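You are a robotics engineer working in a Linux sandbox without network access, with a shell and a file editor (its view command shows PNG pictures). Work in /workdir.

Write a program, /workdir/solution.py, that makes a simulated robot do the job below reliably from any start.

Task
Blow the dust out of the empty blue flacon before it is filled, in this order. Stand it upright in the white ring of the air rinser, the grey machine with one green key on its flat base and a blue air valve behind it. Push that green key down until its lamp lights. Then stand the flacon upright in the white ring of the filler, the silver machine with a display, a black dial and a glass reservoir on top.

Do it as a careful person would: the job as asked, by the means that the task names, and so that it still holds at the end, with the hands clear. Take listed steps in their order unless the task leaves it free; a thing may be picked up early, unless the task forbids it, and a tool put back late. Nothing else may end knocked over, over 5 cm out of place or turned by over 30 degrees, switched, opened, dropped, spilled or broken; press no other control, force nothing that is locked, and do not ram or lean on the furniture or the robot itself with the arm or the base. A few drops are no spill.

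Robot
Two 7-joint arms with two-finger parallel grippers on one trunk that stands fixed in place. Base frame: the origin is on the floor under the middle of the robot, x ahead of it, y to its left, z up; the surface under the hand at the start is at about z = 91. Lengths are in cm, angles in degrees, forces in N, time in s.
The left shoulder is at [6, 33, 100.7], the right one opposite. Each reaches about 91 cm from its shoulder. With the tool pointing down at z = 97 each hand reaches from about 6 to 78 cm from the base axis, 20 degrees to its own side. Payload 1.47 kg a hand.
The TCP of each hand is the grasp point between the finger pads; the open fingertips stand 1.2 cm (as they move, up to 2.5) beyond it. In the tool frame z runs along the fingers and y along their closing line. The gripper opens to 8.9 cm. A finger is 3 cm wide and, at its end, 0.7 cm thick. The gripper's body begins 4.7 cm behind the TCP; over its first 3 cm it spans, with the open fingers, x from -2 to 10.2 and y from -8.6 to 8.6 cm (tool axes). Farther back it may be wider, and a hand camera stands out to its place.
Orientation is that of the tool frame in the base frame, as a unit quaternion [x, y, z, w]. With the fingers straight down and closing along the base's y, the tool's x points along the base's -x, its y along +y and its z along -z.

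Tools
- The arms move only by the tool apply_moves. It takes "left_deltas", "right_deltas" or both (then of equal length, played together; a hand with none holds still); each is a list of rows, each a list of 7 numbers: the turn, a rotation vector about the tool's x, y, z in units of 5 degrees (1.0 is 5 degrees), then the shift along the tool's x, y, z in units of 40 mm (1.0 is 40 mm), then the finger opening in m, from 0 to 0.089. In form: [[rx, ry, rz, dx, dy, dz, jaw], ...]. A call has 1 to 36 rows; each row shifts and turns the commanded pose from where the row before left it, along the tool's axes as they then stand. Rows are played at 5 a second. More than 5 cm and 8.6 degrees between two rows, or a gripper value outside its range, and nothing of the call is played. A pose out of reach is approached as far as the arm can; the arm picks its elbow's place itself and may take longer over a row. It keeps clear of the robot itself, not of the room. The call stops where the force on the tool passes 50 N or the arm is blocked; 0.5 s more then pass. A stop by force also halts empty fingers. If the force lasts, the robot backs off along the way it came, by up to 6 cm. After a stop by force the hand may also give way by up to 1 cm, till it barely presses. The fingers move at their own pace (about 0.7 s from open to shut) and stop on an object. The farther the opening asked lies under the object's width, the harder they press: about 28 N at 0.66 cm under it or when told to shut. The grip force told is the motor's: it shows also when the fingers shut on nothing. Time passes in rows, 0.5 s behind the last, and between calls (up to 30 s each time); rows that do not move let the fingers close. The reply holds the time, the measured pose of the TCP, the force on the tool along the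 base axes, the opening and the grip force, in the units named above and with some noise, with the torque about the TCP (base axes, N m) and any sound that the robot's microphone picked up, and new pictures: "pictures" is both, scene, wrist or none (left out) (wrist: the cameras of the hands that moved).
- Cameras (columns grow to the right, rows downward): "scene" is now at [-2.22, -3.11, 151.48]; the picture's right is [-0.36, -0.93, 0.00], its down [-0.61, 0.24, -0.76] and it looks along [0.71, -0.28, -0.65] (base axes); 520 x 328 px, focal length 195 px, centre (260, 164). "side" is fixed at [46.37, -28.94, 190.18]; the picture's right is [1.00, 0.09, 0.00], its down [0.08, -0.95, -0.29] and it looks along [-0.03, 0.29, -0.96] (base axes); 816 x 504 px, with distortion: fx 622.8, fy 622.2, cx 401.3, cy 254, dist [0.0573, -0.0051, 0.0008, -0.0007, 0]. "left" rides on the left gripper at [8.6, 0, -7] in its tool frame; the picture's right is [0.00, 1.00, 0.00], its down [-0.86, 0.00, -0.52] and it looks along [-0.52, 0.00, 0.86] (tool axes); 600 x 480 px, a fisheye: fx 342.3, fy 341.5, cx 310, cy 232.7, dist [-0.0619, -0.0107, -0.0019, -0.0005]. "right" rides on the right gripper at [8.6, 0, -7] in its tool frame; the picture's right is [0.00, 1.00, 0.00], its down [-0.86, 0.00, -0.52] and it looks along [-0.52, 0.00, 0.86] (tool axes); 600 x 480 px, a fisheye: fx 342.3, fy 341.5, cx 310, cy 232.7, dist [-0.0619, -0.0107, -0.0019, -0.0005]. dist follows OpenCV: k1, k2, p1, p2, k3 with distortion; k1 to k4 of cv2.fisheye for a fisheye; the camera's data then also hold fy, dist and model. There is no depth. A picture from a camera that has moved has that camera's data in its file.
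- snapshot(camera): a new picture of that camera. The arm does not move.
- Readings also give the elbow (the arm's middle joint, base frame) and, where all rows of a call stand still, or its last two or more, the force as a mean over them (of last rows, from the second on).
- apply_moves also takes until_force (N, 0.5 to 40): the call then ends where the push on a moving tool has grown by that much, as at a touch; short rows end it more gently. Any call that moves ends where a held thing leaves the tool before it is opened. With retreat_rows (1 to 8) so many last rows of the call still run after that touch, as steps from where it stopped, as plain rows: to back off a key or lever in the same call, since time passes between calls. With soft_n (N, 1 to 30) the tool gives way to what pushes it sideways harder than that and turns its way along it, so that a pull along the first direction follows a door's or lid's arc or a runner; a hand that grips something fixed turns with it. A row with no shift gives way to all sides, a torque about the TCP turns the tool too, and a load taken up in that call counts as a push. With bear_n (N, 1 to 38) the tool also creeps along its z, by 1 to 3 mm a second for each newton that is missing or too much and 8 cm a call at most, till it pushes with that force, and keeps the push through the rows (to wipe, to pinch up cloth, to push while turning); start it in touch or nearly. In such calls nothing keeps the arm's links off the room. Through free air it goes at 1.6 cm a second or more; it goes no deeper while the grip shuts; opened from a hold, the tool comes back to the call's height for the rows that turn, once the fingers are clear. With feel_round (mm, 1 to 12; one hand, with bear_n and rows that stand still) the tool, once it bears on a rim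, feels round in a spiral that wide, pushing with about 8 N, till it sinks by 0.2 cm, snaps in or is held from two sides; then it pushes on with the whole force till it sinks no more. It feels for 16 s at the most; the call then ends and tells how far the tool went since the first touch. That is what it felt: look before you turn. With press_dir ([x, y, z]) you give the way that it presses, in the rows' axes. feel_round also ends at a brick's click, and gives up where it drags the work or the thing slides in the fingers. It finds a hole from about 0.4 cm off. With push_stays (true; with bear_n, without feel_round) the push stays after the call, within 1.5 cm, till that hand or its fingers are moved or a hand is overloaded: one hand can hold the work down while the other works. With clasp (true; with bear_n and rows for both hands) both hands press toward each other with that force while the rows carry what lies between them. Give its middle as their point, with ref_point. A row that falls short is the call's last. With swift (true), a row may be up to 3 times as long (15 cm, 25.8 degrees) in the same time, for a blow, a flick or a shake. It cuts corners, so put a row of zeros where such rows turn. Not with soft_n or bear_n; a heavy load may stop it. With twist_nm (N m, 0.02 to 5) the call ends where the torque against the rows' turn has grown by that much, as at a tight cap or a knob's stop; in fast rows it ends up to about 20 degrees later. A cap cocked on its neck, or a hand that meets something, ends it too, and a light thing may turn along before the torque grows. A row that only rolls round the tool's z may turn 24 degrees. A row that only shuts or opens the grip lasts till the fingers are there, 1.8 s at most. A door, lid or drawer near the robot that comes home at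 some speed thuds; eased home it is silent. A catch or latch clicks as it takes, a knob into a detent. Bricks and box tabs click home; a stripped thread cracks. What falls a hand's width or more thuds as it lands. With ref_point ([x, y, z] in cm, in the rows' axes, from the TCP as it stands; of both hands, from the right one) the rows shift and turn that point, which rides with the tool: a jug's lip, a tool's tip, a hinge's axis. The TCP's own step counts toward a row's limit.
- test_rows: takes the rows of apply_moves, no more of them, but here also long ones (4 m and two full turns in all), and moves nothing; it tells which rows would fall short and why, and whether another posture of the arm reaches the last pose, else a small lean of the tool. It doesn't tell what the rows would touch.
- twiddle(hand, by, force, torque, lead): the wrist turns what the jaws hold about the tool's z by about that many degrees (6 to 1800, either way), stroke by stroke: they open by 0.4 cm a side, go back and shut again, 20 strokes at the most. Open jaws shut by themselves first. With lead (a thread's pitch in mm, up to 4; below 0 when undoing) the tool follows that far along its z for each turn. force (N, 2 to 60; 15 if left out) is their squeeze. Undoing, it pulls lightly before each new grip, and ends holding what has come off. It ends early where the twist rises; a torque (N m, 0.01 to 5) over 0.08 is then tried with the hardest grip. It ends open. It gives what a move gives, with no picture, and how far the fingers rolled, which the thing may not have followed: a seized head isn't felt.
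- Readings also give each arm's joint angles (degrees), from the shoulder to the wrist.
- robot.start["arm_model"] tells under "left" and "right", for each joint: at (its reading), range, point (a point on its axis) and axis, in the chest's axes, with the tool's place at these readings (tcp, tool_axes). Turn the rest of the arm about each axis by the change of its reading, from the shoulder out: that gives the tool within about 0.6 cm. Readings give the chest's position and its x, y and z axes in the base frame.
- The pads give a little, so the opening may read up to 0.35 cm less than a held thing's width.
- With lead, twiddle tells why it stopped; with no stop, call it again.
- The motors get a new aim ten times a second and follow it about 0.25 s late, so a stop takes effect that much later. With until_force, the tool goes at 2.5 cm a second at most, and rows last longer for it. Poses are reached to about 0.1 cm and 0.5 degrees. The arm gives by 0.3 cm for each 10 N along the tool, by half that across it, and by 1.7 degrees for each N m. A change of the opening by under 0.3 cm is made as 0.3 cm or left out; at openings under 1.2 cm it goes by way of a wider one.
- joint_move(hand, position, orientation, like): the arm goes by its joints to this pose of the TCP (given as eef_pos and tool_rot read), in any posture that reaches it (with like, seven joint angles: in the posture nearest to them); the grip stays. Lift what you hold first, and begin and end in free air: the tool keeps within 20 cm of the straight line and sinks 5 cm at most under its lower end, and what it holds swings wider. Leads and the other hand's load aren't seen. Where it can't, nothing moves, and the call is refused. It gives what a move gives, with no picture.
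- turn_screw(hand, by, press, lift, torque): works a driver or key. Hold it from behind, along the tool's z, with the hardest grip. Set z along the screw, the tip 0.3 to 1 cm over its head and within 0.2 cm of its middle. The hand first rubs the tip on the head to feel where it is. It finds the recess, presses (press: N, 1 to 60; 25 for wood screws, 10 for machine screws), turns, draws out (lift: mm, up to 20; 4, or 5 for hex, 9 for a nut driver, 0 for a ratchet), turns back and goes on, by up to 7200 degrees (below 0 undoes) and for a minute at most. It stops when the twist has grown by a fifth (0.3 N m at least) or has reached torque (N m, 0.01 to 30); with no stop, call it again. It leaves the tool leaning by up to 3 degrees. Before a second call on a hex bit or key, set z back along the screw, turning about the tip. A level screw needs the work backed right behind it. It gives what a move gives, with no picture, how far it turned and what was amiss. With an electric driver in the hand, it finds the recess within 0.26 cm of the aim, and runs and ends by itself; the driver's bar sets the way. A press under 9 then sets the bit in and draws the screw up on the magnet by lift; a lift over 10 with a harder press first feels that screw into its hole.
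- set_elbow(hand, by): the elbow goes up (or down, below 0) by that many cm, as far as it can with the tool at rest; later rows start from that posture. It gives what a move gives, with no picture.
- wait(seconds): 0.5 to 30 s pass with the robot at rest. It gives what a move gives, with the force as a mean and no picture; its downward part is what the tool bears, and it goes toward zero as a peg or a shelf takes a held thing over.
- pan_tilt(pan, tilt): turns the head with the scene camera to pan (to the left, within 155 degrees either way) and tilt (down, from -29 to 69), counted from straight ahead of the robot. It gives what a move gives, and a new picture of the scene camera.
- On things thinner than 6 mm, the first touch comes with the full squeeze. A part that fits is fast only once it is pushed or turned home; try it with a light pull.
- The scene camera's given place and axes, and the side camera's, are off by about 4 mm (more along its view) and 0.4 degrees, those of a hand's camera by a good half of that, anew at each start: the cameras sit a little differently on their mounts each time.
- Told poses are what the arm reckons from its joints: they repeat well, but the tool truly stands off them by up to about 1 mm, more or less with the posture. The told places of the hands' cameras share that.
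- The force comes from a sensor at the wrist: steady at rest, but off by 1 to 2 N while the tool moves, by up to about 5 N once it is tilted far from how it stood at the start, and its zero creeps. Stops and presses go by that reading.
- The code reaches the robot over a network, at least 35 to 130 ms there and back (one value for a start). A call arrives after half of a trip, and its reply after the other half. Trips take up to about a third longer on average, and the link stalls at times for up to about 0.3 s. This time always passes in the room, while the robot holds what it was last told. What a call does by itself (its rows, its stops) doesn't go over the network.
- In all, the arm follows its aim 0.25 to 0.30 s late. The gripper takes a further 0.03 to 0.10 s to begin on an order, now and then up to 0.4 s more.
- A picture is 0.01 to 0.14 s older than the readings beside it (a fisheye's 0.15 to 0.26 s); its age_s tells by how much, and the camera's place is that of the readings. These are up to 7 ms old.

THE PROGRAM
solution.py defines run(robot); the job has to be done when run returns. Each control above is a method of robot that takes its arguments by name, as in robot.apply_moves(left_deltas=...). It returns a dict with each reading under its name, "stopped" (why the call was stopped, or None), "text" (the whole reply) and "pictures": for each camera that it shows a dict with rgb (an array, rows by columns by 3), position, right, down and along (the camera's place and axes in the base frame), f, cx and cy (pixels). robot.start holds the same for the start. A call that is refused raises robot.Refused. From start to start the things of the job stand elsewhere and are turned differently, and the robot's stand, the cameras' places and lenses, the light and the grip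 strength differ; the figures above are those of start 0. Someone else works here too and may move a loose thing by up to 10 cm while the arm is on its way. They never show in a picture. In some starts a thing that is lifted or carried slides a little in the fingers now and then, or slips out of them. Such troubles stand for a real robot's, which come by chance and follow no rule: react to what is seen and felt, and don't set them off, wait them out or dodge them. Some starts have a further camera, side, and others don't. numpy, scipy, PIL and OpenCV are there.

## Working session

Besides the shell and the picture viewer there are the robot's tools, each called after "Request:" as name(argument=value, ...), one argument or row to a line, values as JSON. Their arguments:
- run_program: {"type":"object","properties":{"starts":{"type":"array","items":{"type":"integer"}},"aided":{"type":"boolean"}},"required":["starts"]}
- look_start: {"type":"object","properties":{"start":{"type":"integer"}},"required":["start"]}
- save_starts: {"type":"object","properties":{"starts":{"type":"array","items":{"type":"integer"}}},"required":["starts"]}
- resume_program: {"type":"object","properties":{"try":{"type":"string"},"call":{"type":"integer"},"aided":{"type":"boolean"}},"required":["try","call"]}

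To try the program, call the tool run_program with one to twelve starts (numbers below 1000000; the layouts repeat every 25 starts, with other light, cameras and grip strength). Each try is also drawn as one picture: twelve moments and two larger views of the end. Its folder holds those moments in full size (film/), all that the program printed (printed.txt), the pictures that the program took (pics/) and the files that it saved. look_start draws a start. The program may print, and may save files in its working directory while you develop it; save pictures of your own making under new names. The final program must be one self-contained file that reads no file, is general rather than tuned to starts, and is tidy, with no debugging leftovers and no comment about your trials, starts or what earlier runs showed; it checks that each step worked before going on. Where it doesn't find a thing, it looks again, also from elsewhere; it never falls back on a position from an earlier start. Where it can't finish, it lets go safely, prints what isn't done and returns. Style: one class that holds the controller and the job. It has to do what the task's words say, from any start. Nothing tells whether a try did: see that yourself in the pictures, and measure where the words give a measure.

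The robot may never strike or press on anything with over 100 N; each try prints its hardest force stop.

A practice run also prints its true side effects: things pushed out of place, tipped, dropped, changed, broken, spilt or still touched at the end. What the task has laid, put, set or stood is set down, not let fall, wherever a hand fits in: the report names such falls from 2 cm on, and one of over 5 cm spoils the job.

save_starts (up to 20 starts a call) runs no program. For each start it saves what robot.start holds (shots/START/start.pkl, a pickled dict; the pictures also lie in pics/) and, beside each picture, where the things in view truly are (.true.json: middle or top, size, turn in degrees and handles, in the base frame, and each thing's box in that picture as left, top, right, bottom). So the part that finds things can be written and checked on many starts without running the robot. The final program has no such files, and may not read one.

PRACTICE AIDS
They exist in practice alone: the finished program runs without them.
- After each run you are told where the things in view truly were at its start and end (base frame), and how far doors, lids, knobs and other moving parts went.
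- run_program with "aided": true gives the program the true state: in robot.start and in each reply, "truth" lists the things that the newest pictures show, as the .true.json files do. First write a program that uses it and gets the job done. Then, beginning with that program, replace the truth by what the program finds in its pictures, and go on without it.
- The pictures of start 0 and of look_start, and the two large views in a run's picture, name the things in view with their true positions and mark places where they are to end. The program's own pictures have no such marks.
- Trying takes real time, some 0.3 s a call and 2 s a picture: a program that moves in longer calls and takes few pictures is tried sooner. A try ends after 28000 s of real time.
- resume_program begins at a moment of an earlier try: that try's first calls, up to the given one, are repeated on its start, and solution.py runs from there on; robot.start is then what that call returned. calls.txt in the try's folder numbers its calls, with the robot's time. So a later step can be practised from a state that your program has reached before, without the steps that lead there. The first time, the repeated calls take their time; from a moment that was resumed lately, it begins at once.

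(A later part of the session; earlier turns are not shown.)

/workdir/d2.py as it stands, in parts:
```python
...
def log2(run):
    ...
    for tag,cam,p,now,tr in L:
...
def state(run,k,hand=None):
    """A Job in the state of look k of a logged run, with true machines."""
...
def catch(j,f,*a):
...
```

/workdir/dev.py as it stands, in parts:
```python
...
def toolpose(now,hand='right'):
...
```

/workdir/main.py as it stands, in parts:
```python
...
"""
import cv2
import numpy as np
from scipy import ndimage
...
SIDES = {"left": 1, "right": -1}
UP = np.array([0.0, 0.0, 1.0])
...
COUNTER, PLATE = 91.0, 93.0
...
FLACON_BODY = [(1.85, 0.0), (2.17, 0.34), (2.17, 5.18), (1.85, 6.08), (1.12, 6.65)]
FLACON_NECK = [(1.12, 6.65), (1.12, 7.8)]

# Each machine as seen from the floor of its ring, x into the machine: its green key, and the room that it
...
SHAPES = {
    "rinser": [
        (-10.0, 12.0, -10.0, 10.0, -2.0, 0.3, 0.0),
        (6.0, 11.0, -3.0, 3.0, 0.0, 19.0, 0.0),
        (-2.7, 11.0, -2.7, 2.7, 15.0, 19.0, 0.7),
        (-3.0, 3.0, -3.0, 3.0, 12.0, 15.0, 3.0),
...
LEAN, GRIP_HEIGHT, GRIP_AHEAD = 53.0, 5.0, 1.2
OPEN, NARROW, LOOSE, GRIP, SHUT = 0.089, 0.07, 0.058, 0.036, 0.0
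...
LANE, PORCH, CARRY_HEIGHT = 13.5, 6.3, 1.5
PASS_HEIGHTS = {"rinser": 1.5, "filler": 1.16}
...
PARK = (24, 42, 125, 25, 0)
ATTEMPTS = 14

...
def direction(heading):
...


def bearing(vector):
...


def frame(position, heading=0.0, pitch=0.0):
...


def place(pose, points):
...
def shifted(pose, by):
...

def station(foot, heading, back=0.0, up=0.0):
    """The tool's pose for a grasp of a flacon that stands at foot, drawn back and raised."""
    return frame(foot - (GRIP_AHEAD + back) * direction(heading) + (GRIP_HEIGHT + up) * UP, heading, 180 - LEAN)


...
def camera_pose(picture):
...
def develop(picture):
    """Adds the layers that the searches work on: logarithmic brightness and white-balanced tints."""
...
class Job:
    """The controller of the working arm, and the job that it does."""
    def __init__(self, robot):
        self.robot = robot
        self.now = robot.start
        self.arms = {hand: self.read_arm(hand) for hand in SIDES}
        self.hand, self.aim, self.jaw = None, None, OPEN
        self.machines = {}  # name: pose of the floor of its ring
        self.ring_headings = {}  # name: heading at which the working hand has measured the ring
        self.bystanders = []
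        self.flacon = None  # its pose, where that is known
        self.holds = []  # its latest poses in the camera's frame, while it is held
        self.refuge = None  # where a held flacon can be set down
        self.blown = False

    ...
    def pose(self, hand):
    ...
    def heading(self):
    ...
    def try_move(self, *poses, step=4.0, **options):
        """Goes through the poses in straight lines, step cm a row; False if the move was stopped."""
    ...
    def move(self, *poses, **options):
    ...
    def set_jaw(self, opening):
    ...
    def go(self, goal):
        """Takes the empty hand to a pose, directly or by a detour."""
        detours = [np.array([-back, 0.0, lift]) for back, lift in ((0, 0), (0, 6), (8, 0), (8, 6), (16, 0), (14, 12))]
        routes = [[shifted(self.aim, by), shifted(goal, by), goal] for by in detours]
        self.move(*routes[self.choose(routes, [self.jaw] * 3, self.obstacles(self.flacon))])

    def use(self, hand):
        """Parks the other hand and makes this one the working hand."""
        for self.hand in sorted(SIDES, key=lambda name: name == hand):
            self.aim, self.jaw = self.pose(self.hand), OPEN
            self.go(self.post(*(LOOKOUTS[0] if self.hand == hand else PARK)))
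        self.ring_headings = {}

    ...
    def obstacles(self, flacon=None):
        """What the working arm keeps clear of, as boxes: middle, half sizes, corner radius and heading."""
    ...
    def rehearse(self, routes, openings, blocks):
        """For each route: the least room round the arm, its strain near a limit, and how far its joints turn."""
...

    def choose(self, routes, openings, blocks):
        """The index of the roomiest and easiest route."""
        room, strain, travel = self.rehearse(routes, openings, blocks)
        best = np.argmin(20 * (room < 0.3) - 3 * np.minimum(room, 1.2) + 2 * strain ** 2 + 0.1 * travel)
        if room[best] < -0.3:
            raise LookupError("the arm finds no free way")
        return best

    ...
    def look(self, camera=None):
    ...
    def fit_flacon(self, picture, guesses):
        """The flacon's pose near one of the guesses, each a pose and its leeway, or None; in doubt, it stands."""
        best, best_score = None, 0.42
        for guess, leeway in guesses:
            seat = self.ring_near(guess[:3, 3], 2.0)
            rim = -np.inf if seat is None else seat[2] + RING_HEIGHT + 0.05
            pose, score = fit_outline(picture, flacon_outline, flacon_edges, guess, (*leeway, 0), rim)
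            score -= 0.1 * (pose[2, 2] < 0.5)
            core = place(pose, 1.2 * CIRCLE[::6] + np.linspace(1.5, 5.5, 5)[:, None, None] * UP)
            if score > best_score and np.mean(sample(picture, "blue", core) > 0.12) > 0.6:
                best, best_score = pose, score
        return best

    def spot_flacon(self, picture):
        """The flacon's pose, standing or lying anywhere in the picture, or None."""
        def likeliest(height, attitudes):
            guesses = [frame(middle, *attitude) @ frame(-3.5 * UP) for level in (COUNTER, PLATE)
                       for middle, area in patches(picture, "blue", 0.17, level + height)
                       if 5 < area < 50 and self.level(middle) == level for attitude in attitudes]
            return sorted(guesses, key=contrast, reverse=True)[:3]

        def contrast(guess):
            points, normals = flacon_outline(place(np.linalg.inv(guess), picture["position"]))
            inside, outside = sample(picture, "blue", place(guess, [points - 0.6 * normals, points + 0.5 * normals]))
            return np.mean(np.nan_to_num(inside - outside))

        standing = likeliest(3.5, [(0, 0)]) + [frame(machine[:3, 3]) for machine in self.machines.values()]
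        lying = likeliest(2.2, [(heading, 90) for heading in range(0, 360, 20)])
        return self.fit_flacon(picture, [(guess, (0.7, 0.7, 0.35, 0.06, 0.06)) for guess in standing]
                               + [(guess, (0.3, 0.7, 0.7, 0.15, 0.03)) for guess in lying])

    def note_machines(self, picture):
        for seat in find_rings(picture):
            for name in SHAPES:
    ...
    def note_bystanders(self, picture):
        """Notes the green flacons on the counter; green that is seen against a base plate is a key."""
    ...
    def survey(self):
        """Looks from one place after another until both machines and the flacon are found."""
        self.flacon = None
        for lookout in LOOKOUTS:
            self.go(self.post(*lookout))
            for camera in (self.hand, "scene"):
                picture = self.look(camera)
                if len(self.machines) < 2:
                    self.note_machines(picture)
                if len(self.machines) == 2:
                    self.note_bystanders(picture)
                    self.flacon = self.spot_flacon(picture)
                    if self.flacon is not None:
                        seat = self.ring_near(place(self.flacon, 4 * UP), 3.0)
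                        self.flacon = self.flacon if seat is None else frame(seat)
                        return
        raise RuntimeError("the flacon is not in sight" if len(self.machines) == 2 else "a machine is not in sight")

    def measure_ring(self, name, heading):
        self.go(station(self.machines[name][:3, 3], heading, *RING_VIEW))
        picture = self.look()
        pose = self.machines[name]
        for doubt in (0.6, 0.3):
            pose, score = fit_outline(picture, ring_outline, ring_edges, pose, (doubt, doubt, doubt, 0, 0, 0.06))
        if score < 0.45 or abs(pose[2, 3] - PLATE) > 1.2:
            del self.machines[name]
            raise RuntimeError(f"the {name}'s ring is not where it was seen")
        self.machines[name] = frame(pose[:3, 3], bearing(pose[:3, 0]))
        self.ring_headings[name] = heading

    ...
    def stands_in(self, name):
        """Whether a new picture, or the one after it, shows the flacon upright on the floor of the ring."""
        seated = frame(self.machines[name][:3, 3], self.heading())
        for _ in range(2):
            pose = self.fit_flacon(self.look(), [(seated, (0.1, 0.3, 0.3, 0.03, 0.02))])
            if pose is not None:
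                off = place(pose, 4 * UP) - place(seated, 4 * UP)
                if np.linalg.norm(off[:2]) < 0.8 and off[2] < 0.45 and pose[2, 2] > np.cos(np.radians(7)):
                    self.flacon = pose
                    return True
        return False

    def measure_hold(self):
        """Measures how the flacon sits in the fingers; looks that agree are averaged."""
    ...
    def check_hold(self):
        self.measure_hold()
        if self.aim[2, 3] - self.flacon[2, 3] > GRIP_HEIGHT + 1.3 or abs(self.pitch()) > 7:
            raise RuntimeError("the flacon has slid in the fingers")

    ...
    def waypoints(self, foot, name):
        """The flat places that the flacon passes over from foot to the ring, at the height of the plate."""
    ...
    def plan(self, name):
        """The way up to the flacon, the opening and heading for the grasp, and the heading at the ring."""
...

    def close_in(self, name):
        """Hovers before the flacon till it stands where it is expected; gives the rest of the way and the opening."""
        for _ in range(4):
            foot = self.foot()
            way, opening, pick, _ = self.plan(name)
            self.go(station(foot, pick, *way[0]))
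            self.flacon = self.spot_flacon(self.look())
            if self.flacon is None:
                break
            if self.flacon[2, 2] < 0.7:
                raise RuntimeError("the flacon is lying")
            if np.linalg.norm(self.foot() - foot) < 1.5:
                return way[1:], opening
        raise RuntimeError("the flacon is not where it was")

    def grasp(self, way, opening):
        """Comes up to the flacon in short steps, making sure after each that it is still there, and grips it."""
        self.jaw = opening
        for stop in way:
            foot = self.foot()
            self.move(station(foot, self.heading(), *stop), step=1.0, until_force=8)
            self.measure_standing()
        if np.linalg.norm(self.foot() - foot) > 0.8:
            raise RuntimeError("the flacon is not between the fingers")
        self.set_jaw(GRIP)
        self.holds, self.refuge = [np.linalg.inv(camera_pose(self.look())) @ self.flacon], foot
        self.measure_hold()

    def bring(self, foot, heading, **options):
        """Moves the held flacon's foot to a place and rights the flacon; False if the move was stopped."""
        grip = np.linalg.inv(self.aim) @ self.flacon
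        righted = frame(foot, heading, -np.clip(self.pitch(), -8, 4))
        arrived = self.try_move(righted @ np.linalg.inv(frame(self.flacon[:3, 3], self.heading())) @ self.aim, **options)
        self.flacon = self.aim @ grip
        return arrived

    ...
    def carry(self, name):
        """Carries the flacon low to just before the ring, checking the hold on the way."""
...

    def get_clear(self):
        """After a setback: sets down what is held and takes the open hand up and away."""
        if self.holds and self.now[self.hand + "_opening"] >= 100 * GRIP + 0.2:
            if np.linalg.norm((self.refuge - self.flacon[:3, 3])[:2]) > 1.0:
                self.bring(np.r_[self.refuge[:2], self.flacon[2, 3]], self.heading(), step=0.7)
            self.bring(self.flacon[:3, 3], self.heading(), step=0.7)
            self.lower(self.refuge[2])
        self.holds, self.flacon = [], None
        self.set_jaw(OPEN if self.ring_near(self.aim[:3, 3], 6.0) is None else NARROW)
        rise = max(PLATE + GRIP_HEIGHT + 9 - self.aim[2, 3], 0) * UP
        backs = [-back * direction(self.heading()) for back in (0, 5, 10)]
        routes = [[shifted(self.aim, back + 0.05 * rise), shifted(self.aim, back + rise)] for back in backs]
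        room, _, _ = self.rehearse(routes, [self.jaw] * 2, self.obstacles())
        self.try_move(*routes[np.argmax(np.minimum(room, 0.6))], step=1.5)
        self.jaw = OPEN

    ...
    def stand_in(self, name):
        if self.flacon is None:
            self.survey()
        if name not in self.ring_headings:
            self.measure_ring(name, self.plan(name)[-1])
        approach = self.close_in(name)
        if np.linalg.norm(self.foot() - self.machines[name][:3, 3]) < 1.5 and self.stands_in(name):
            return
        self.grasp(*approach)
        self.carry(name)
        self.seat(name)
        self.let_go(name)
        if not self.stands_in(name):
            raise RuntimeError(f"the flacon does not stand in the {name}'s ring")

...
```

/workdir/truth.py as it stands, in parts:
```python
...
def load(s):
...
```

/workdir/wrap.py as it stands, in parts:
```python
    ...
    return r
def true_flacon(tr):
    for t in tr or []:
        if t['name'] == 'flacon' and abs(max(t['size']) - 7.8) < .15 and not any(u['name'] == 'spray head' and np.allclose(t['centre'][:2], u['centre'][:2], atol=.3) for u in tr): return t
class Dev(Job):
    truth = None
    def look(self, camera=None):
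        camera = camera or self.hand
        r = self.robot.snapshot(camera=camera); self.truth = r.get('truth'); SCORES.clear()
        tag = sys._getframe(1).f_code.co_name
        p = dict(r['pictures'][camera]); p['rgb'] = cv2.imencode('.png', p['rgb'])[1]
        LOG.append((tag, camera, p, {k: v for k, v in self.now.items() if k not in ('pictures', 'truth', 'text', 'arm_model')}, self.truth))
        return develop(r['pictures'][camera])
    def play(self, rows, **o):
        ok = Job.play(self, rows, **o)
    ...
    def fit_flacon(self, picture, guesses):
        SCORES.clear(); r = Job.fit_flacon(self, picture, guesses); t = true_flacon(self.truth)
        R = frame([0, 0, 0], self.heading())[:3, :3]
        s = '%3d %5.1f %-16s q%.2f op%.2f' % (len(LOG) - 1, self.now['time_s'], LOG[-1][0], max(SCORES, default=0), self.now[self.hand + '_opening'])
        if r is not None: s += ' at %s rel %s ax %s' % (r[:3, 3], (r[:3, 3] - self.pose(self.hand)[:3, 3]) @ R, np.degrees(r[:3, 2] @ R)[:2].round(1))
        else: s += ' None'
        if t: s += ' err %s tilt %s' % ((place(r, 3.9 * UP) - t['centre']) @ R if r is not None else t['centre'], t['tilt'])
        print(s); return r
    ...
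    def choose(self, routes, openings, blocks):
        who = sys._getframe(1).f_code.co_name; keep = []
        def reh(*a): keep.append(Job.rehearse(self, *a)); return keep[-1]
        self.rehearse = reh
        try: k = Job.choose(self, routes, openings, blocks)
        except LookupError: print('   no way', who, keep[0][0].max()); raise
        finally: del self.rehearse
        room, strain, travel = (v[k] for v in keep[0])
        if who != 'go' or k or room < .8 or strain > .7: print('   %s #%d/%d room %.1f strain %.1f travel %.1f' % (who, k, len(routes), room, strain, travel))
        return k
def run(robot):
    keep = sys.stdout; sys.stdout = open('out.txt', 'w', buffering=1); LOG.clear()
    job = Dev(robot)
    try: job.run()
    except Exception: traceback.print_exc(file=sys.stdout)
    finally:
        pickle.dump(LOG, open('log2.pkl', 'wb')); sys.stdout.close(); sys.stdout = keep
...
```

```bash
cd /workdir && nproc && cat > t30.py <<'EOF'
from d2 import *
from multiprocessing import Pool
runs={}
for f in sorted(glob.glob('runs/0*/log2.pkl')): runs[int(f.split('start')[1].split('/')[0])%25]=f.split('/')[1]
left=log2('010_start23')[5][3]
def one(s):
    j=state(runs[s],0); T=load(s)[1]; f0=np.array(T['flacon']['centre'])-3.9*UP; now=dict(j.now); out=[]
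    j.note_bystanders(develop(log2(runs[s])[0][2]))
    for a in range(0,360,45):
        f=f0+10*direction(a); ok=True
        for n,m in j.machines.items():
            x,y,_=f-m[:3,3]; x0,x1,y0,y1=SHAPES[n][0][:4]
            if x0-2.5<x<x1+2.5 and y0-2.5<y<y1+2.5: ok=False
        x,y,_=f-j.machines['rinser'][:3,3]
        if x<-27.5 or any(np.linalg.norm(b-f)<6 for b in j.bystanders): ok=False
        if not ok: continue
        res=[]
        for hand,nw in (('right',now),('left',{**now,**left})):
            j.hand=hand; j.now=nw; j.aim=j.pose(hand); j.flacon=frame(f)
            routes,op,bl=catch(j,j.plan,'rinser'); room,strain,tr=j.rehearse(routes,op,bl); res.append(round(float(room.max()),1))
            if res[-1]>.3: break
        if len(res)>1: out.append(f'{s}: rel rinser {x:.0f} {y:.0f} abs {f[0]:.0f} {f[1]:.0f} {res}')
    return out
with Pool(4) as p:
    for o in p.map(one,range(25)):
        for l in o: print(l)
EOF
OMP_NUM_THREADS=1 python t30.py
```

```text
2
14: rel rinser 8 -15 abs 75 3 [0.3, 0.9]
16: rel rinser -5 -14 abs 52 14 [0.3, 0.9]
18: rel rinser -6 -13 abs 61 5 [0.3, 0.5]
```

```bash
cd /workdir && cp main.py main_v2.py && cat > t31.py <<'EOF'
from d2 import *
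for run,k in (('009_start5',12),('010_start13',14),('009_start12',12)):
    L=log2(run)
    for name in ('rinser','filler'):
        ks=[k for k,l in enumerate(L) if l[0]=='measure_hold']
        j=state(run,ks[0]); seat=j.machines[name][:3,3]
        k=min(ks,key=lambda k:np.linalg.norm(toolpose(L[k][3])[:3,3]-seat-[0,0,7])); j=state(run,k); h=j.heading()
        print(run,name,[round(float(j.rehearse([[station(seat,h,0,PASS_HEIGHTS[name]+up)]],[.044],j.obstacles())[0][0]),1) for up in (0,.5,.8,1.1,1.4)])
EOF
python t31.py
```

```text
009_start5 rinser [0.9, 0.7, 0.6, 0.6, 0.6]
009_start5 filler [1.2, 1.2, 1.2, 1.2, 1.2]
010_start13 rinser [0.9, 0.7, 0.6, 0.6, 0.6]
010_start13 filler [1.3, 1.3, 1.3, 1.3, 1.3]
009_start12 rinser [0.9, 0.7, 0.6, 0.6, 0.6]
009_start12 filler [0.9, 0.9, 0.9, 0.9, 0.9]
```

```bash
cd /workdir && python - <<'EOF'
s=open('main.py').read()
def rep(a,b,n=1):
    global s
    assert s.count(a)==n,(a,s.count(a)); s=s.replace(a,b)
def between(a,b,new):
    global s
    i=s.index(a); j=s.index(b,i); s=s[:i]+new+s[j:]
rep('''def station(foot''','''def halfways(start, goal):
    """The pose half way between two poses and, if they are turned far apart, that of the long way round too."""
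    turn = Rotation.from_matrix(start[:3, :3].T @ goal[:3, :3]).as_rotvec()
    angle, poses = np.linalg.norm(turn), []
    for part in (0.5, 0.5 - np.pi / angle) if angle > 2.0 else (0.5,):
        poses.append(frame((start + goal)[:3, 3] / 2))
        poses[-1][:3, :3] = start[:3, :3] @ Rotation.from_rotvec(part * turn).as_matrix()
    return poses


def tilt(pose):
    return np.degrees(np.arccos(np.clip(pose[2, 2], -1, 1)))


def station(foot''')
between("        routes = [[shifted(self.aim, by), shifted(goal, by), goal] for by in detours]","    def use(self, hand):",'''        routes = [[shifted(self.aim, by), shifted(halfway, by), shifted(goal, by), goal]
                  for by in detours for halfway in halfways(self.aim, goal)]
        self.move(*routes[self.choose(routes, [self.jaw] * 4, self.obstacles(self.flacon))])

''')
rep('''    def choose(self, routes, openings, blocks):
        """The index of the roomiest and easiest route."""
        room, strain, travel = self.rehearse(routes, openings, blocks)
        best = np.argmin(20 * (room < 0.3) - 3 * np.minimum(room, 1.2) + 2 * strain ** 2 + 0.1 * travel)
''','''    def choose(self, routes, openings, blocks, drawbacks=0.0):
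        """The index of the roomiest and easiest route."""
        room, strain, travel = self.rehearse(routes, openings, blocks)
        best = np.argmin(20 * (room < 0.1) - 3 * np.minimum(room, 1.2) + 2 * strain ** 2 + 0.1 * travel + drawbacks)
''')
rep("score -= 0.1 * (pose[2, 2] < 0.5)","score -= 0.08 * (tilt(pose) > ASKEW)")
rep("ATTEMPTS = 14","# A flacon that tilts more than this does not stand.\nASKEW = 9.0\nATTEMPTS = 14")
rep("pose[2, 2] > np.cos(np.radians(7))","tilt(pose) < ASKEW")
rep('''        lying = likeliest(2.2, [(heading, 90) for heading in range(0, 360, 20)])
        return self.fit_flacon(picture, [(guess, (0.7, 0.7, 0.35, 0.06, 0.06)) for guess in standing]
                               + [(guess, (0.3, 0.7, 0.7, 0.15, 0.03)) for guess in lying])
''','''        lying = likeliest(2.2, [(heading, 90) for heading in range(0, 360, 20)])
        leaning = likeliest(3.7, [(heading, pitch) for heading in range(0, 360, 30) for pitch in (17, 45, 70)])
        return self.fit_flacon(picture, [(guess, (0.7, 0.7, 0.35, 0.06, 0.06)) for guess in standing]
                               + [(guess, (0.3, 0.7, 0.7, 0.15, 0.03)) for guess in lying]
                               + [(guess, (0.6, 0.6, 0.6, 0.15, 0.15)) for guess in leaning])
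''')
rep("or abs(self.pitch()) > 7:","or abs(self.pitch()) > ASKEW:")
rep("if self.aim[2, 3] - self.flacon[2, 3] > GRIP_HEIGHT + 1.3","if self.aim[2, 3] - self.flacon[2, 3] > self.grip_height + 1.1")
rep('''        self.holds, self.refuge = [np.linalg.inv(camera_pose(self.look())) @ self.flacon], foot
        self.measure_hold()
''','''        self.holds, self.refuge = [np.linalg.inv(camera_pose(self.look())) @ self.flacon], foot
        self.measure_hold()
        self.grip_height = self.aim[2, 3] - self.flacon[2, 3]
''')
rep('''        self.refuge = None  #''','''        self.grip_height = GRIP_HEIGHT  # how far over its foot it was gripped
        self.refuge = None  #''')
rep('''        righted = frame(foot, heading, -np.clip(self.pitch(), -8, 4))
''','''        spare = LEAN - (180 - tilt(self.aim))
        righted = frame(foot, heading, -np.clip(self.pitch(), spare - 8, spare + 4))
''')
between("    def close_in(self, name):","    def grasp(self",'''    def close_in(self, name):
        """Hovers before the flacon till it stands where it is expected; gives the rest of the way and the opening."""
        for _ in range(6):
            if tilt(self.flacon) > ASKEW:
                self.set_upright()
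                continue
            foot = self.foot()
            way, opening, pick, _ = self.plan(name)
            self.hover(station(foot, pick, *way[0]))
            if tilt(self.flacon) < ASKEW and np.linalg.norm(self.foot() - foot) < 1.5:
                return way[1:], opening
        raise RuntimeError("the flacon does not stand where it is expected")

''')
rep('''    def measure_ring(self''','''    def hover(self, pose):
        """Looks for the flacon from a pose near it."""
        self.go(pose)
        self.flacon = self.spot_flacon(self.look())
        if self.flacon is None:
            raise RuntimeError("the flacon is not where it was")

    def measure_ring(self''')
rep('''    def get_clear(self):''','''    def rescues(self):
        """Routes that take a lying or leaning flacon to the lane, each with a drawback; the best leave it upright."""
        axis, middle = self.flacon[:3, 2], place(self.flacon, MIDDLE * UP)
        name = min(self.machines, key=lambda name: np.linalg.norm(self.machines[name][:3, 3] - middle))
        lane = self.waypoints(middle, name)[1]
        spots = [lane, np.mean([place(machine, (-LANE - 3, 0, 0)) for machine in self.machines.values()], 0)]

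        def carried(spot, pose):
            rise = abs(pose[2, :3] @ grasp[:3, :3].T @ axis)
            height = PLATE + PASS_HEIGHTS["filler"] + MIDDLE * rise + 2.1 * np.sqrt(1 - min(rise, 1) ** 2)
            return shifted(pose, np.r_[spot[:2], height] - place(pose, 1.5 * UP))

        for heading in bearing(axis) + np.arange(0, 360, 15):
            askew = abs(axis @ direction(heading + 90))
            pitch = np.degrees(np.arctan2(axis @ direction(heading), axis[2]))
            for lean in range(-37, 54, 15) if askew < 0.28 else ():
                upright = 15 < lean + pitch < 57
                if not upright and abs(pitch) < 45:
                    continue
                grasp = frame(middle, heading, 180 - lean) @ frame(-1.5 * UP)
                hover = grasp @ frame(-8 * UP)
                lifted = frame(middle, heading, 180 - lean - upright * np.clip(pitch, -25, 25))
                last_lean = lean + pitch - (0 if upright else np.copysign(90, pitch))
                for spot, last_heading in product(spots, (-45, 0, 45) if upright else (-75, 75)):
                    last = frame(middle, last_heading, 180 - last_lean)
                    for lead, turn in product(halfways(self.aim, hover), halfways(lifted, last)):
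                        route = [lead, hover, grasp, carried(middle, lifted), carried(lane, lifted),
                                 carried(spot, lifted), carried(spot, turn), carried(spot, last)]
                        yield route + [shifted(route[-1], -3.2 * UP)], 10 * (not upright) + 10 * askew

    def set_upright(self):
        """Takes a closer look at a flacon that does not stand and, if it is as expected, sets it down in the lane."""
        routes, drawbacks = zip(*self.rescues())
        openings = [OPEN, OPEN, NARROW] + [0.044] * 6
        _, hover, grasp, *carry, down = routes[self.choose(routes, openings, self.obstacles(), np.array(drawbacks))]
        expected = self.flacon
        self.hover(hover)
        off = place(self.flacon, MIDDLE * UP) - place(expected, MIDDLE * UP)
        if np.linalg.norm(off) > 1.0 or self.flacon[:3, 2] @ expected[:3, 2] < np.cos(np.radians(8)):
            return
        self.jaw = NARROW
        self.move(shifted(grasp, off), step=1.0, until_force=8)
        self.set_jaw(GRIP)
        if self.now[self.hand + "_opening"] < 100 * GRIP + 0.2:
            raise RuntimeError("the flacon is not between the fingers")
        try:
            self.move(*carry[:2], step=0.7, until_force=10)
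            self.move(*carry[2:], step=1.3)
        finally:
            self.try_move(shifted(self.aim, down[:3, 3] - carry[-1][:3, 3] - UP), step=0.15, until_force=4)
        self.get_clear()
        self.survey()

    def get_clear(self):''')
rep('''        """After a setback: sets down what is held and takes the open hand up and away."""''','''        """Sets down what is held and takes the open hand up and away."""''')
rep("import cv2\n","from itertools import product\n\nimport cv2\n")
rep("FLACON_NECK = [(1.12, 6.65), (1.12, 7.8)]","FLACON_NECK = [(1.12, 6.65), (1.12, 7.8)]\nMIDDLE = 4.1")
s=s.replace("place(self.flacon, 4 * UP)","place(self.flacon, MIDDLE * UP)").replace("place(pose, 4 * UP) - place(seated, 4 * UP)","place(pose, MIDDLE * UP) - place(seated, MIDDLE * UP)")
rep('''                        self.flacon = self.flacon if seat is None else frame(seat)
''','''                        self.flacon = self.flacon if seat is None or tilt(self.flacon) > ASKEW else frame(seat)
''')
rep('''        if name not in self.ring_headings:
            self.measure_ring(name, self.plan(name)[-1])
''','''        while tilt(self.flacon) > ASKEW and False:
            pass
        if name not in self.ring_headings:
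            self.measure_ring(name, self.plan(name)[-1])
''')
s=s.replace('''        while tilt(self.flacon) > ASKEW and False:
            pass
''','')
open('main.py','w').write(s)
EOF
cat >> d2.py <<'EOF'
def catch(j,f,*a):
    got=[]
    class Stop(Exception): pass
    def ch(routes,openings,blocks,d=0): got.append((routes,openings,blocks)); j.draw=d; raise Stop
    j.choose=ch
    try: f(*a)
    except Stop: pass
    finally: del j.choose
    return got[0]
def hl(p):
    h=bearing(p[:3,1])-90; return int(round((h+180)%360-180)),int(round(np.degrees(np.arctan2(p[:3,2]@direction(h),-p[2,2]))))
EOF
cat > t32.py <<'EOF'
from d2 import *
import time,sys
from multiprocessing import Pool
def one(a):
    run,name,rel,phi,pitch=a
    j=state(run,0); seat=j.machines[name][:3,3]
    j.flacon=frame(seat+rel,phi,pitch)@frame(-MIDDLE*UP); t=time.time()
    routes,op,bl=catch(j,j.set_upright); room,strain,travel=j.rehearse(routes,op,bl)
    b=np.argmin(20*(room<.1)-3*np.minimum(room,1.2)+2*strain**2+.1*travel+j.draw)
    return f'{run[-2:]} {name[0]} {rel} {phi} {pitch}: n{len(routes)} {time.time()-t:.0f}s room {room[b]:.1f} str {strain[b]:.1f} d{j.draw[b]:.0f} {hl(routes[b][2])}->{hl(routes[b][-1])}'
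cases=[]
for run in sys.argv[1:]:
    cases+=[(run,'rinser',(-17,-12,.2),phi,90) for phi in range(0,360,45)]
    for name in ('rinser','filler'):
        cases+=[(run,name,(-14.5,0,.2),180,90),(run,name,(-8.5,0,2.2),180,90),(run,name,(-.3,0,4.4),0,17),(run,name,(-5.4,0,4.4),180,17),(run,name,(-1,0,3.2),0,75)]
with Pool(2) as p:
    for l in p.imap(one,cases): print(l)
EOF
OMP_NUM_THREADS=1 python t32.py 010_start13
```

```text
13 r (-17, -12, 0.2) 0 90: n314 3s room 0.9 str 0.0 d10 (0, 8)->(-75, 8)
13 r (-17, -12, 0.2) 45 90: n368 4s room 1.0 str 0.0 d10 (-135, -7)->(-75, -7)
13 r (-17, -12, 0.2) 90 90: n276 3s room 1.0 str 0.0 d10 (-90, -7)->(-75, -7)
13 r (-17, -12, 0.2) 135 90: n392 4s room 0.8 str 0.0 d0 (135, -37)->(-45, 53)
13 r (-17, -12, 0.2) 180 90: n348 3s room 0.8 str 0.0 d0 (-180, -37)->(-45, 53)
13 r (-17, -12, 0.2) 225 90: n392 4s room 0.8 str 0.0 d0 (-135, -37)->(-45, 53)
13 r (-17, -12, 0.2) 270 90: n272 3s room 0.8 str 0.0 d0 (-90, -37)->(-45, 53)
13 r (-17, -12, 0.2) 315 90: n368 4s room 0.8 str 0.0 d0 (-45, -37)->(-45, 53)
13 r (-14.5, 0, 0.2) 180 90: n348 3s room 0.8 str 0.0 d0 (-180, -37)->(-45, 53)
13 r (-8.5, 0, 2.2) 180 90: n348 4s room 0.6 str 0.0 d10 (0, 23)->(-75, 23)
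13 r (-0.3, 0, 4.4) 0 17: n546 5s room -0.0 str 0.0 d0 (0, 38)->(0, 55)
13 r (-5.4, 0, 4.4) 180 17: n684 4s room 2.4 str 0.0 d0 (0, 53)->(0, 36)
13 r (-1, 0, 3.2) 0 75: n320 2s room 0.6 str 0.0 d10 (0, 53)->(-75, 38)
13 f (-14.5, 0, 0.2) 180 90: n348 2s room 0.8 str 0.9 d0 (-180, -37)->(-45, 53)
13 f (-8.5, 0, 2.2) 180 90: n348 2s room 0.5 str 0.3 d0 (-180, -37)->(-45, 53)
13 f (-0.3, 0, 4.4) 0 17: n546 4s room 0.6 str 0.2 d1 (-30, 38)->(-45, 53)
13 f (-5.4, 0, 4.4) 180 17: n684 4s room 1.5 str 0.0 d0 (0, 38)->(0, 21)
13 f (-1, 0, 3.2) 0 75: n320 2s room 0.6 str 0.2 d12 (-15, 38)->(-75, 22)
```

```bash
cd /workdir && python - <<'EOF'
s=open('main.py').read()
def rep(a,b,n=1):
    global s
    assert s.count(a)==n,(a,s.count(a)); s=s.replace(a,b)
rep('''                for spot, last_heading in product(spots, (-45, 0, 45) if upright else (-75, 75)):
''','''                necks_outward = SIDES[self.hand] * np.array([80, 130]) + 180 * (pitch < 0)
                for spot, last_heading in product(spots, (-45, 0, 45) if upright else necks_outward):
''')
open('main.py','w').write(s)
w=open('wrap.py').read()
w=w.replace("job = Dev(robot)","job = Dev(robot); job.todo = scenario(robot)")
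w=w.replace("class Dev(Job):\n    truth = None\n",'''def scenario(robot):
    t = true_flacon(robot.start.get('truth'))
    if not t or not SCEN: return []
    k = int(np.argmin(np.linalg.norm(np.array(XY) - t['centre'][:2], axis=1))); print('scenario', k, SCEN.get(k)); return list(SCEN.get(k, []))
class Dev(Job):
    truth = None
    def take(self, *kinds):
        if self.todo and self.todo[0][0] in kinds: print('INJECT', self.todo[0]); return self.todo.pop(0)
    def stand_in(self, name):
        e = self.take('tip')
        if e:
            self.survey(); f = self.foot(); self.set_jaw(SHUT); d = direction(e[1]); h = (e[1] + 90) % 180 - 90
            P = lambda a, z: frame(f + a * d + z * UP, h * .5, 175)
            self.go(P(-5, 16)); self.move(P(-5, 9.2), P(e[2], 9.2), step=1.0); self.move(P(e[2], 16))
            raise RuntimeError('injected')
        Job.stand_in(self, name)
    def seat(self, name):
        e = self.take(name)
        if e:
            seat, h = self.machines[name][:3, 3], self.ring_headings[name]
            self.bring(seat - e[1] * direction(0) + PASS_HEIGHTS[name] * UP + (e[3] if len(e) > 3 else 0) * direction(90), h, step=.7)
            self.set_jaw(.05)
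            if e[2]: self.try_move(shifted(self.aim, e[2] * direction(h)), step=.5, until_force=4)
            self.holds = []; raise RuntimeError('injected')
        Job.seat(self, name)
''')
w=w.replace("print('   %s #%d/%d room %.1f strain %.1f travel %.1f' % (who, k, len(routes), room, strain, travel))","print('   %s #%d/%d room %.1f strain %.1f travel %.1f' % (who, k, len(routes), room, strain, travel), *([hl(routes[k][2]), hl(routes[k][-1])] if who == 'set_upright' else []))")
w=w.replace("def choose(self, routes, openings, blocks):","def choose(self, routes, openings, blocks, d=0.0):").replace("Job.choose(self, routes, openings, blocks)","Job.choose(self, routes, openings, blocks, d)")
w=w.replace("np.degrees(r[:3, 2] @ R)[:2].round(1))","np.degrees(r[:3, 2] @ R)[:2].round(1) if tilt(r) < 7 else 'TILT %.0f to %.0f' % (tilt(r), bearing(r[:3, 2])))")
w=w.replace("def true_flacon(tr):","""def hl(p):
    h = bearing(p[:3, 1]) - 90; return int(round((h + 180) % 360 - 180)), int(round(np.degrees(np.arctan2(p[:3, 2] @ direction(h), -p[2, 2]))))
def true_flacon(tr):""")
w=w.replace("t['name'] == 'flacon' and abs(max(t['size']) - 7.8) < .15 and not","t['name'] == 'flacon' and t['centre'][1] > -60 and not")
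open('wrap.py','w').write(w)
from truth import load
open('xy.py','w').write('\nXY = %s\n'%[load(s)[1]['flacon']['centre'][:2] for s in range(25)])
EOF
cat > build.sh <<'EOF'
#!/bin/sh
cd /workdir; (cat main.py xy.py; echo "SCEN = ${1:-{\}}"; cat wrap.py) > solution.py; python -c "import solution"
EOF
chmod +x build.sh; ./build.sh "{0:[('tip',0,2.5)], 1:[('tip',90,2.5)], 3:[('rinser',10.4,0),('filler',4.2,0)], 6:[('rinser',1.5,0),('filler',1.5,0)], 8:[('rinser',3.0,0),('filler',6.3,6.3)]}"; grep -n "^SCEN" solution.py; OMP_NUM_THREADS=1 python t32.py 009_start5 009_start12 | awk '{ for(i=1;i<=NF;i++) if($i=="room" && $(i+1)<0.3) print }'
```

```text
889:SCEN = {0:[('tip',0,2.5)], 1:[('tip',90,2.5)], 3:[('rinser',10.4,0),('filler',4.2,0)], 6:[('rinser',1.5,0),('filler',1.5,0)], 8:[('rinser',3.0,0),('filler',6.3,6.3)]}
t5 r (-0.3, 0, 4.4) 0 17: n546 6s room -5.0 str 1.2 d1 (15, 38)->(0, 54)
12 r (-0.3, 0, 4.4) 0 17: n546 7s room -0.0 str 0.0 d0 (0, 38)->(0, 55)
```

Request:
run_program(
  starts=[0,1,3,6,8],
  aided=true,
)

```text
start 0: the program ran to its end; ended at 167 s after 99 calls; force stops 0; side effects: none; picture: runs/011_start0/film.png
truly, at the start (base frame, cm): flacon middle [35.4, -1.8, 94.9], turned -24.0 degrees; air rinser nest top [57.0, 18.0, 93.0], turned -90.0 degrees; blow key of the air rinser middle [51.5, 11.4, 93.4], slid to -0.0 (shut 0.0, open 0.3); filler nest top [57.0, -23.0, 93.0], turned -90.0 degrees; polishing cloth middle [37.7, 34.2, 91.1], its own corners [[46.0, 25.4, 91.1], [46.6, 42.1, 91.2], [29.9, 42.8, 91.1], [29.3, 26.1, 91.2]], 100% lying open; air valve of the air rinser middle [70.8, 18.0, 113.5], turned to 90.0 degrees (shut 0.0, open 90.0); dose dial of the flacon filler middle [52.9, -32.8,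 97.2], turned to 0.0 degrees (shut 0.0, open 120.0)
truly, at the end (base frame, cm): flacon middle [57.1, -23.1, 96.9], turned -161.0 degrees; air rinser nest top [57.0, 18.0, 93.0], turned -90.0 degrees; blow key of the air rinser middle [51.5, 11.4, 93.4], slid to -0.0 (shut 0.0, open 0.3); filler nest top [57.0, -23.0, 93.0], turned -90.0 degrees; polishing cloth middle [37.7, 34.2, 91.1], its own corners [[46.0, 25.4, 91.1], [46.6, 42.1, 91.2], [29.9, 42.8, 91.1], [29.3, 26.1, 91.2]], 100% lying open; dose dial of the flacon filler middle [52.9, -32.8, 97.2], turned to 0.0 degrees (shut 0.0, open 120.0); power switch of the flacon filler middle [56.6, -41.0, 105.9], turned to -0.0 degrees (shut 0.0, open 50.0); spray head middle [38.0, -46.0, 99.4], turned 90.0 degrees; fill key of the flacon filler middle [53.6, -40.5, 95.8], slid to -0.0 (shut 0.0, open 0.3)
truly, parts that move: blow key of the air rinser slides from 0 (shut) to 3 (open) mm: -0 at the start, -0 to 2.6 on the way, -0 at the end; air valve of the air rinser turns from 0 (shut) to 90 (open) degrees: 90 at the start, 90 to 90 on the way, 90 at the end; dose dial of the flacon filler turns from 0 (shut) to 120 (open) degrees: 0 at the start, 0 to 0 on the way, 0 at the end; power switch of the flacon filler turns from 0 (shut) to 50 (open) degrees: -0 at the start, -0 to -0 on the way, -0 at the end; fill key of the flacon filler slides from 0 (shut) to 3 (open) mm: -0 at the start, -0 to -0 on the way, -0 at the end; top left bottling bench drawer slides from 0 (shut) to 475 (open) mm: 0 at the start, 0 to 0 on the way, 0 at the end; second left bottling bench drawer slides from 0 (shut) to 475 (open) mm: 0 at the start, 0 to 0 on the way, 0 at the end
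Setback: injected.
Done: the flacon is blown out and stands in the filler's ring.
time
166.5

start 1: the program ran to its end; ended at 225 s after 120 calls; force stops 0; side effects: none; picture: runs/011_start1/film.png
truly, at the start (base frame, cm): flacon middle [51.4, -9.4, 94.9], turned -66.0 degrees; air rinser nest top [57.0, 13.0, 93.0], turned -90.0 degrees; blow key of the air rinser middle [51.5, 6.4, 93.4], slid to -0.0 (shut 0.0, open 0.3); filler nest top [57.0, -28.0, 93.0], turned -90.0 degrees; polishing cloth middle [37.7, 29.2, 91.1], its own corners [[46.0, 20.4, 91.1], [46.6, 37.1, 91.2], [29.9, 37.8, 91.1], [29.3, 21.1, 91.2]], 100% lying open; air valve of the air rinser middle [70.8, 13.0, 113.5], turned to 90.0 degrees (shut 0.0, open 90.0); dose dial of the flacon filler middle [52.9, -37.8, 97.2], turned to 0.0 degrees (shut 0.0, open 120.0); power switch of the flacon filler middle [56.6, -46.0, 105.9], turned to -0.0 degrees (shut 0.0, open 50.0); fill key of the flacon filler middle [53.6, -45.5, 95.8], slid to -0.0 (shut 0.0, open 0.3)
truly, at the end (base frame, cm): flacon middle [56.8, -28.0, 96.9], turned -42.0 degrees; air rinser nest top [57.0, 13.0, 93.0], turned -90.0 degrees; blow key of the air rinser middle [51.5, 6.4, 93.4], slid to -0.0 (shut 0.0, open 0.3); filler nest top [57.0, -28.0, 93.0], turned -90.0 degrees; polishing cloth middle [37.7, 29.2, 91.1], its own corners [[46.0, 20.4, 91.1], [46.6, 37.1, 91.2], [29.9, 37.8, 91.1], [29.3, 21.1, 91.2]], 100% lying open; air valve of the air rinser middle [70.8, 13.0, 113.5], turned to 90.0 degrees (shut 0.0, open 90.0); power switch of the flacon filler middle [56.6, -46.0, 105.9], turned to -0.0 degrees (shut 0.0, open 50.0); dose dial of the flacon filler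 middle [52.9, -37.8, 97.2], turned to 0.0 degrees (shut 0.0, open 120.0); fill key of the flacon filler middle [53.6, -45.5, 95.8], slid to -0.0 (shut 0.0, open 0.3)
truly, parts that move: blow key of the air rinser slides from 0 (shut) to 3 (open) mm: -0 at the start, -0 to 2.6 on the way, -0 at the end; air valve of the air rinser turns from 0 (shut) to 90 (open) degrees: 90 at the start, 90 to 90 on the way, 90 at the end; dose dial of the flacon filler turns from 0 (shut) to 120 (open) degrees: 0 at the start, 0 to 0 on the way, 0 at the end; power switch of the flacon filler turns from 0 (shut) to 50 (open) degrees: -0 at the start, -0 to -0 on the way, -0 at the end; fill key of the flacon filler slides from 0 (shut) to 3 (open) mm: -0 at the start, -0 to -0 on the way, -0 at the end; top left bottling bench drawer slides from 0 (shut) to 475 (open) mm: 0 at the start, 0 to 0 on the way, 0 at the end; second left bottling bench drawer slides from 0 (shut) to 475 (open) mm: 0 at the start, 0 to 0 on the way, 0 at the end
Setback: injected.
Setback: the arm finds no free way.
Done: the flacon is blown out and stands in the filler's ring.
time
224.9

start 3: the program ran to its end; ended at 282 s after 154 calls; force stops 0; side effects: none; picture: runs/011_start3/film.png
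truly, at the start (base frame, cm): flacon middle [37.8, -14.0, 94.9], turned -10.0 degrees; air rinser nest top [62.0, 23.0, 93.0], turned -90.0 degrees; blow key of the air rinser middle [56.5, 16.4, 93.4], slid to -0.0 (shut 0.0, open 0.3); filler nest top [62.0, -18.0, 93.0], turned -90.0 degrees; polishing cloth middle [42.7, 39.2, 91.1], its own corners [[51.0, 30.4, 91.1], [51.6, 47.1, 91.2], [34.9, 47.8, 91.1], [34.3, 31.1, 91.2]], 100% lying open; air valve of the air rinser middle [75.8, 23.0, 113.5], turned to 90.0 degrees (shut 0.0, open 90.0); dose dial of the flacon filler middle [57.9, -27.8, 97.2], turned to 0.0 degrees (shut 0.0, open 120.0)
truly, at the end (base frame, cm): flacon middle [62.1, -17.9, 96.9], turned -3.0 degrees; air rinser nest top [62.0, 23.0, 93.0], turned -90.0 degrees; blow key of the air rinser middle [56.5, 16.4, 93.4], slid to -0.0 (shut 0.0, open 0.3); filler nest top [62.0, -18.0, 93.0], turned -90.0 degrees; polishing cloth middle [42.7, 39.2, 91.1], its own corners [[51.0, 30.4, 91.1], [51.6, 47.1, 91.2], [34.9, 47.8, 91.1], [34.3, 31.1, 91.2]], 100% lying open; dose dial of the flacon filler middle [57.9, -27.8, 97.2], turned to 0.0 degrees (shut 0.0, open 120.0); power switch of the flacon filler middle [61.6, -36.0, 105.9], turned to -0.0 degrees (shut 0.0, open 50.0); fill key of the flacon filler middle [58.6, -35.5, 95.8], slid to -0.0 (shut 0.0, open 0.3)
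truly, parts that move: blow key of the air rinser slides from 0 (shut) to 3 (open) mm: -0 at the start, -0 to 3 on the way, -0 at the end; air valve of the air rinser turns from 0 (shut) to 90 (open) degrees: 90 at the start, 90 to 90 on the way, 90 at the end; dose dial of the flacon filler turns from 0 (shut) to 120 (open) degrees: 0 at the start, 0 to 0 on the way, 0 at the end; power switch of the flacon filler turns from 0 (shut) to 50 (open) degrees: -0 at the start, -0 to -0 on the way, -0 at the end; fill key of the flacon filler slides from 0 (shut) to 3 (open) mm: -0 at the start, -0 to -0 on the way, -0 at the end; top left bottling bench drawer slides from 0 (shut) to 475 (open) mm: 0 at the start, 0 to 0 on the way, 0 at the end; second left bottling bench drawer slides from 0 (shut) to 475 (open) mm: 0 at the start, 0 to 0 on the way, 0 at the end
Setback: injected.
Setback: injected.
Done: the flacon is blown out and stands in the filler's ring.
time
281.7

start 6: the program ran to its end; ended at 197 s after 107 calls; force stops 0; side effects: flacon tipped; picture: runs/011_start6/film.png
truly, at the start (base frame, cm): flacon middle [65.6, 5.0, 94.9], turned 150.0 degrees; air rinser nest top [62.0, 23.0, 93.0], turned -90.0 degrees; blow key of the air rinser middle [56.5, 16.4, 93.4], slid to -0.0 (shut 0.0, open 0.3); filler nest top [62.0, -18.0, 93.0], turned -90.0 degrees; dose dial of the flacon filler middle [57.9, -27.8, 97.2], turned to 0.0 degrees (shut 0.0, open 120.0); polishing cloth middle [42.7, 39.3, 91.1], its own corners [[51.0, 30.4, 91.1], [51.5, 47.1, 91.2], [34.8, 47.8, 91.1], [34.3, 31.1, 91.2]], 100% lying open; power switch of the flacon filler middle [61.6, -36.0, 105.9], turned to -0.0 degrees (shut 0.0, open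 50.0); fill key of the flacon filler middle [58.6, -35.5, 95.8], slid to -0.0 (shut 0.0, open 0.3); air valve of the air rinser middle [75.8, 23.0, 113.5], turned to 90.0 degrees (shut 0.0, open 90.0)
truly, at the end (base frame, cm): flacon middle [63.8, 23.1, 96.1], turned 139.0 degrees; air rinser nest top [62.0, 23.0, 93.0], turned -90.0 degrees; blow key of the air rinser middle [56.5, 16.4, 93.4], slid to -0.0 (shut 0.0, open 0.3); filler nest top [62.0, -18.0, 93.0], turned -90.0 degrees; polishing cloth middle [42.7, 39.3, 91.1], its own corners [[51.0, 30.4, 91.1], [51.5, 47.1, 91.2], [34.8, 47.8, 91.1], [34.3, 31.1, 91.2]], 100% lying open; dose dial of the flacon filler middle [57.9, -27.8, 97.2], turned to 0.0 degrees (shut 0.0, open 120.0); power switch of the flacon filler middle [61.6, -36.0, 105.9], turned to -0.0 degrees (shut 0.0, open 50.0); fill key of the flacon filler middle [58.6, -35.5, 95.8], slid to -0.0 (shut 0.0, open 0.3)
truly, parts that move: blow key of the air rinser slides from 0 (shut) to 3 (open) mm: -0 at the start, -0 to -0 on the way, -0 at the end; dose dial of the flacon filler turns from 0 (shut) to 120 (open) degrees: 0 at the start, 0 to 0 on the way, 0 at the end; power switch of the flacon filler turns from 0 (shut) to 50 (open) degrees: -0 at the start, -0 to -0 on the way, -0 at the end; fill key of the flacon filler slides from 0 (shut) to 3 (open) mm: -0 at the start, -0 to -0 on the way, -0 at the end; air valve of the air rinser turns from 0 (shut) to 90 (open) degrees: 90 at the start, 90 to 90 on the way, 90 at the end; top left bottling bench drawer slides from 0 (shut) to 475 (open) mm: 0 at the start, 0 to 0 on the way, 0 at the end; second left bottling bench drawer slides from 0 (shut) to 475 (open) mm: 0 at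 the start, 0 to 0 on the way, 0 at the end; pump switch of the vacuum tester turns from 0 (shut) to 50 (open) degrees: -0 at the start, -0 to -0 on the way, -0 at the end
Setback: injected.
Setback: the arm finds no free way.
Setback: the arm finds no free way.
Setback: the arm finds no free way.
Setback: the arm finds no free way.
Setback: the arm finds no free way.
Setback: the arm finds no free way.
Setback: the arm finds no free way.
Setback: the arm finds no free way.
Setback: the arm finds no free way.
Setback: the arm finds no free way.
Setback: the arm finds no free way.
Setback: the arm finds no free way.
Setback: the arm finds no free way.
Not done: the flacon does not stand in the filler's ring and is not blown out.
time
196.8

start 8: the program ran to its end; ended at 251 s after 189 calls; force stops 0; side effects: none; picture: runs/011_start8/film.png
truly, at the start (base frame, cm): flacon middle [45.5, -17.6, 94.9], turned 177.0 degrees; air rinser nest top [62.0, 23.0, 93.0], turned -90.0 degrees; blow key of the air rinser middle [56.5, 16.4, 93.4], slid to -0.0 (shut 0.0, open 0.3); filler nest top [62.0, -18.0, 93.0], turned -90.0 degrees; dose dial of the flacon filler middle [57.9, -27.8, 97.2], turned to 0.0 degrees (shut 0.0, open 120.0); power switch of the flacon filler middle [61.6, -36.0, 105.9], turned to -0.0 degrees (shut 0.0, open 50.0); fill key of the flacon filler middle [58.6, -35.5, 95.8], slid to -0.0 (shut 0.0, open 0.3)
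truly, at the end (base frame, cm): flacon middle [62.1, -17.8, 96.9], turned -132.0 degrees; air rinser nest top [62.0, 23.0, 93.0], turned -90.0 degrees; blow key of the air rinser middle [56.5, 16.4, 93.4], slid to -0.0 (shut 0.0, open 0.3); filler nest top [62.0, -18.0, 93.0], turned -90.0 degrees; polishing cloth middle [42.7, 39.3, 91.1], its own corners [[51.0, 30.4, 91.1], [51.5, 47.1, 91.2], [34.8, 47.8, 91.1], [34.3, 31.1, 91.2]], 100% lying open; dose dial of the flacon filler middle [57.9, -27.8, 97.2], turned to 0.0 degrees (shut 0.0, open 120.0); power switch of the flacon filler middle [61.6, -36.0, 105.9], turned to -0.0 degrees (shut 0.0, open 50.0); fill key of the flacon filler middle [58.6, -35.5, 95.8], slid to -0.0 (shut 0.0, open 0.3)
truly, parts that move: blow key of the air rinser slides from 0 (shut) to 3 (open) mm: -0 at the start, -0 to 3 on the way, -0 at the end; dose dial of the flacon filler turns from 0 (shut) to 120 (open) degrees: 0 at the start, 0 to 0 on the way, 0 at the end; power switch of the flacon filler turns from 0 (shut) to 50 (open) degrees: -0 at the start, -0 to -0 on the way, -0 at the end; fill key of the flacon filler slides from 0 (shut) to 3 (open) mm: -0 at the start, -0 to -0 on the way, -0 at the end; air valve of the air rinser turns from 0 (shut) to 90 (open) degrees: 90 at the start, 90 to 90 on the way, 90 at the end; top left bottling bench drawer slides from 0 (shut) to 475 (open) mm: 0 at the start, 0 to 0 on the way, 0 at the end; second left bottling bench drawer slides from 0 (shut) to 475 (open) mm: 0 at the start, 0 to 0 on the way, 0 at the end
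Setback: injected.
Setback: the flacon has slid in the fingers.
Setback: injected.
Setback: the flacon has slid in the fingers.
Setback: the flacon is not where it was.
Done: the flacon is blown out and stands in the filler's ring.
time
251.2
```

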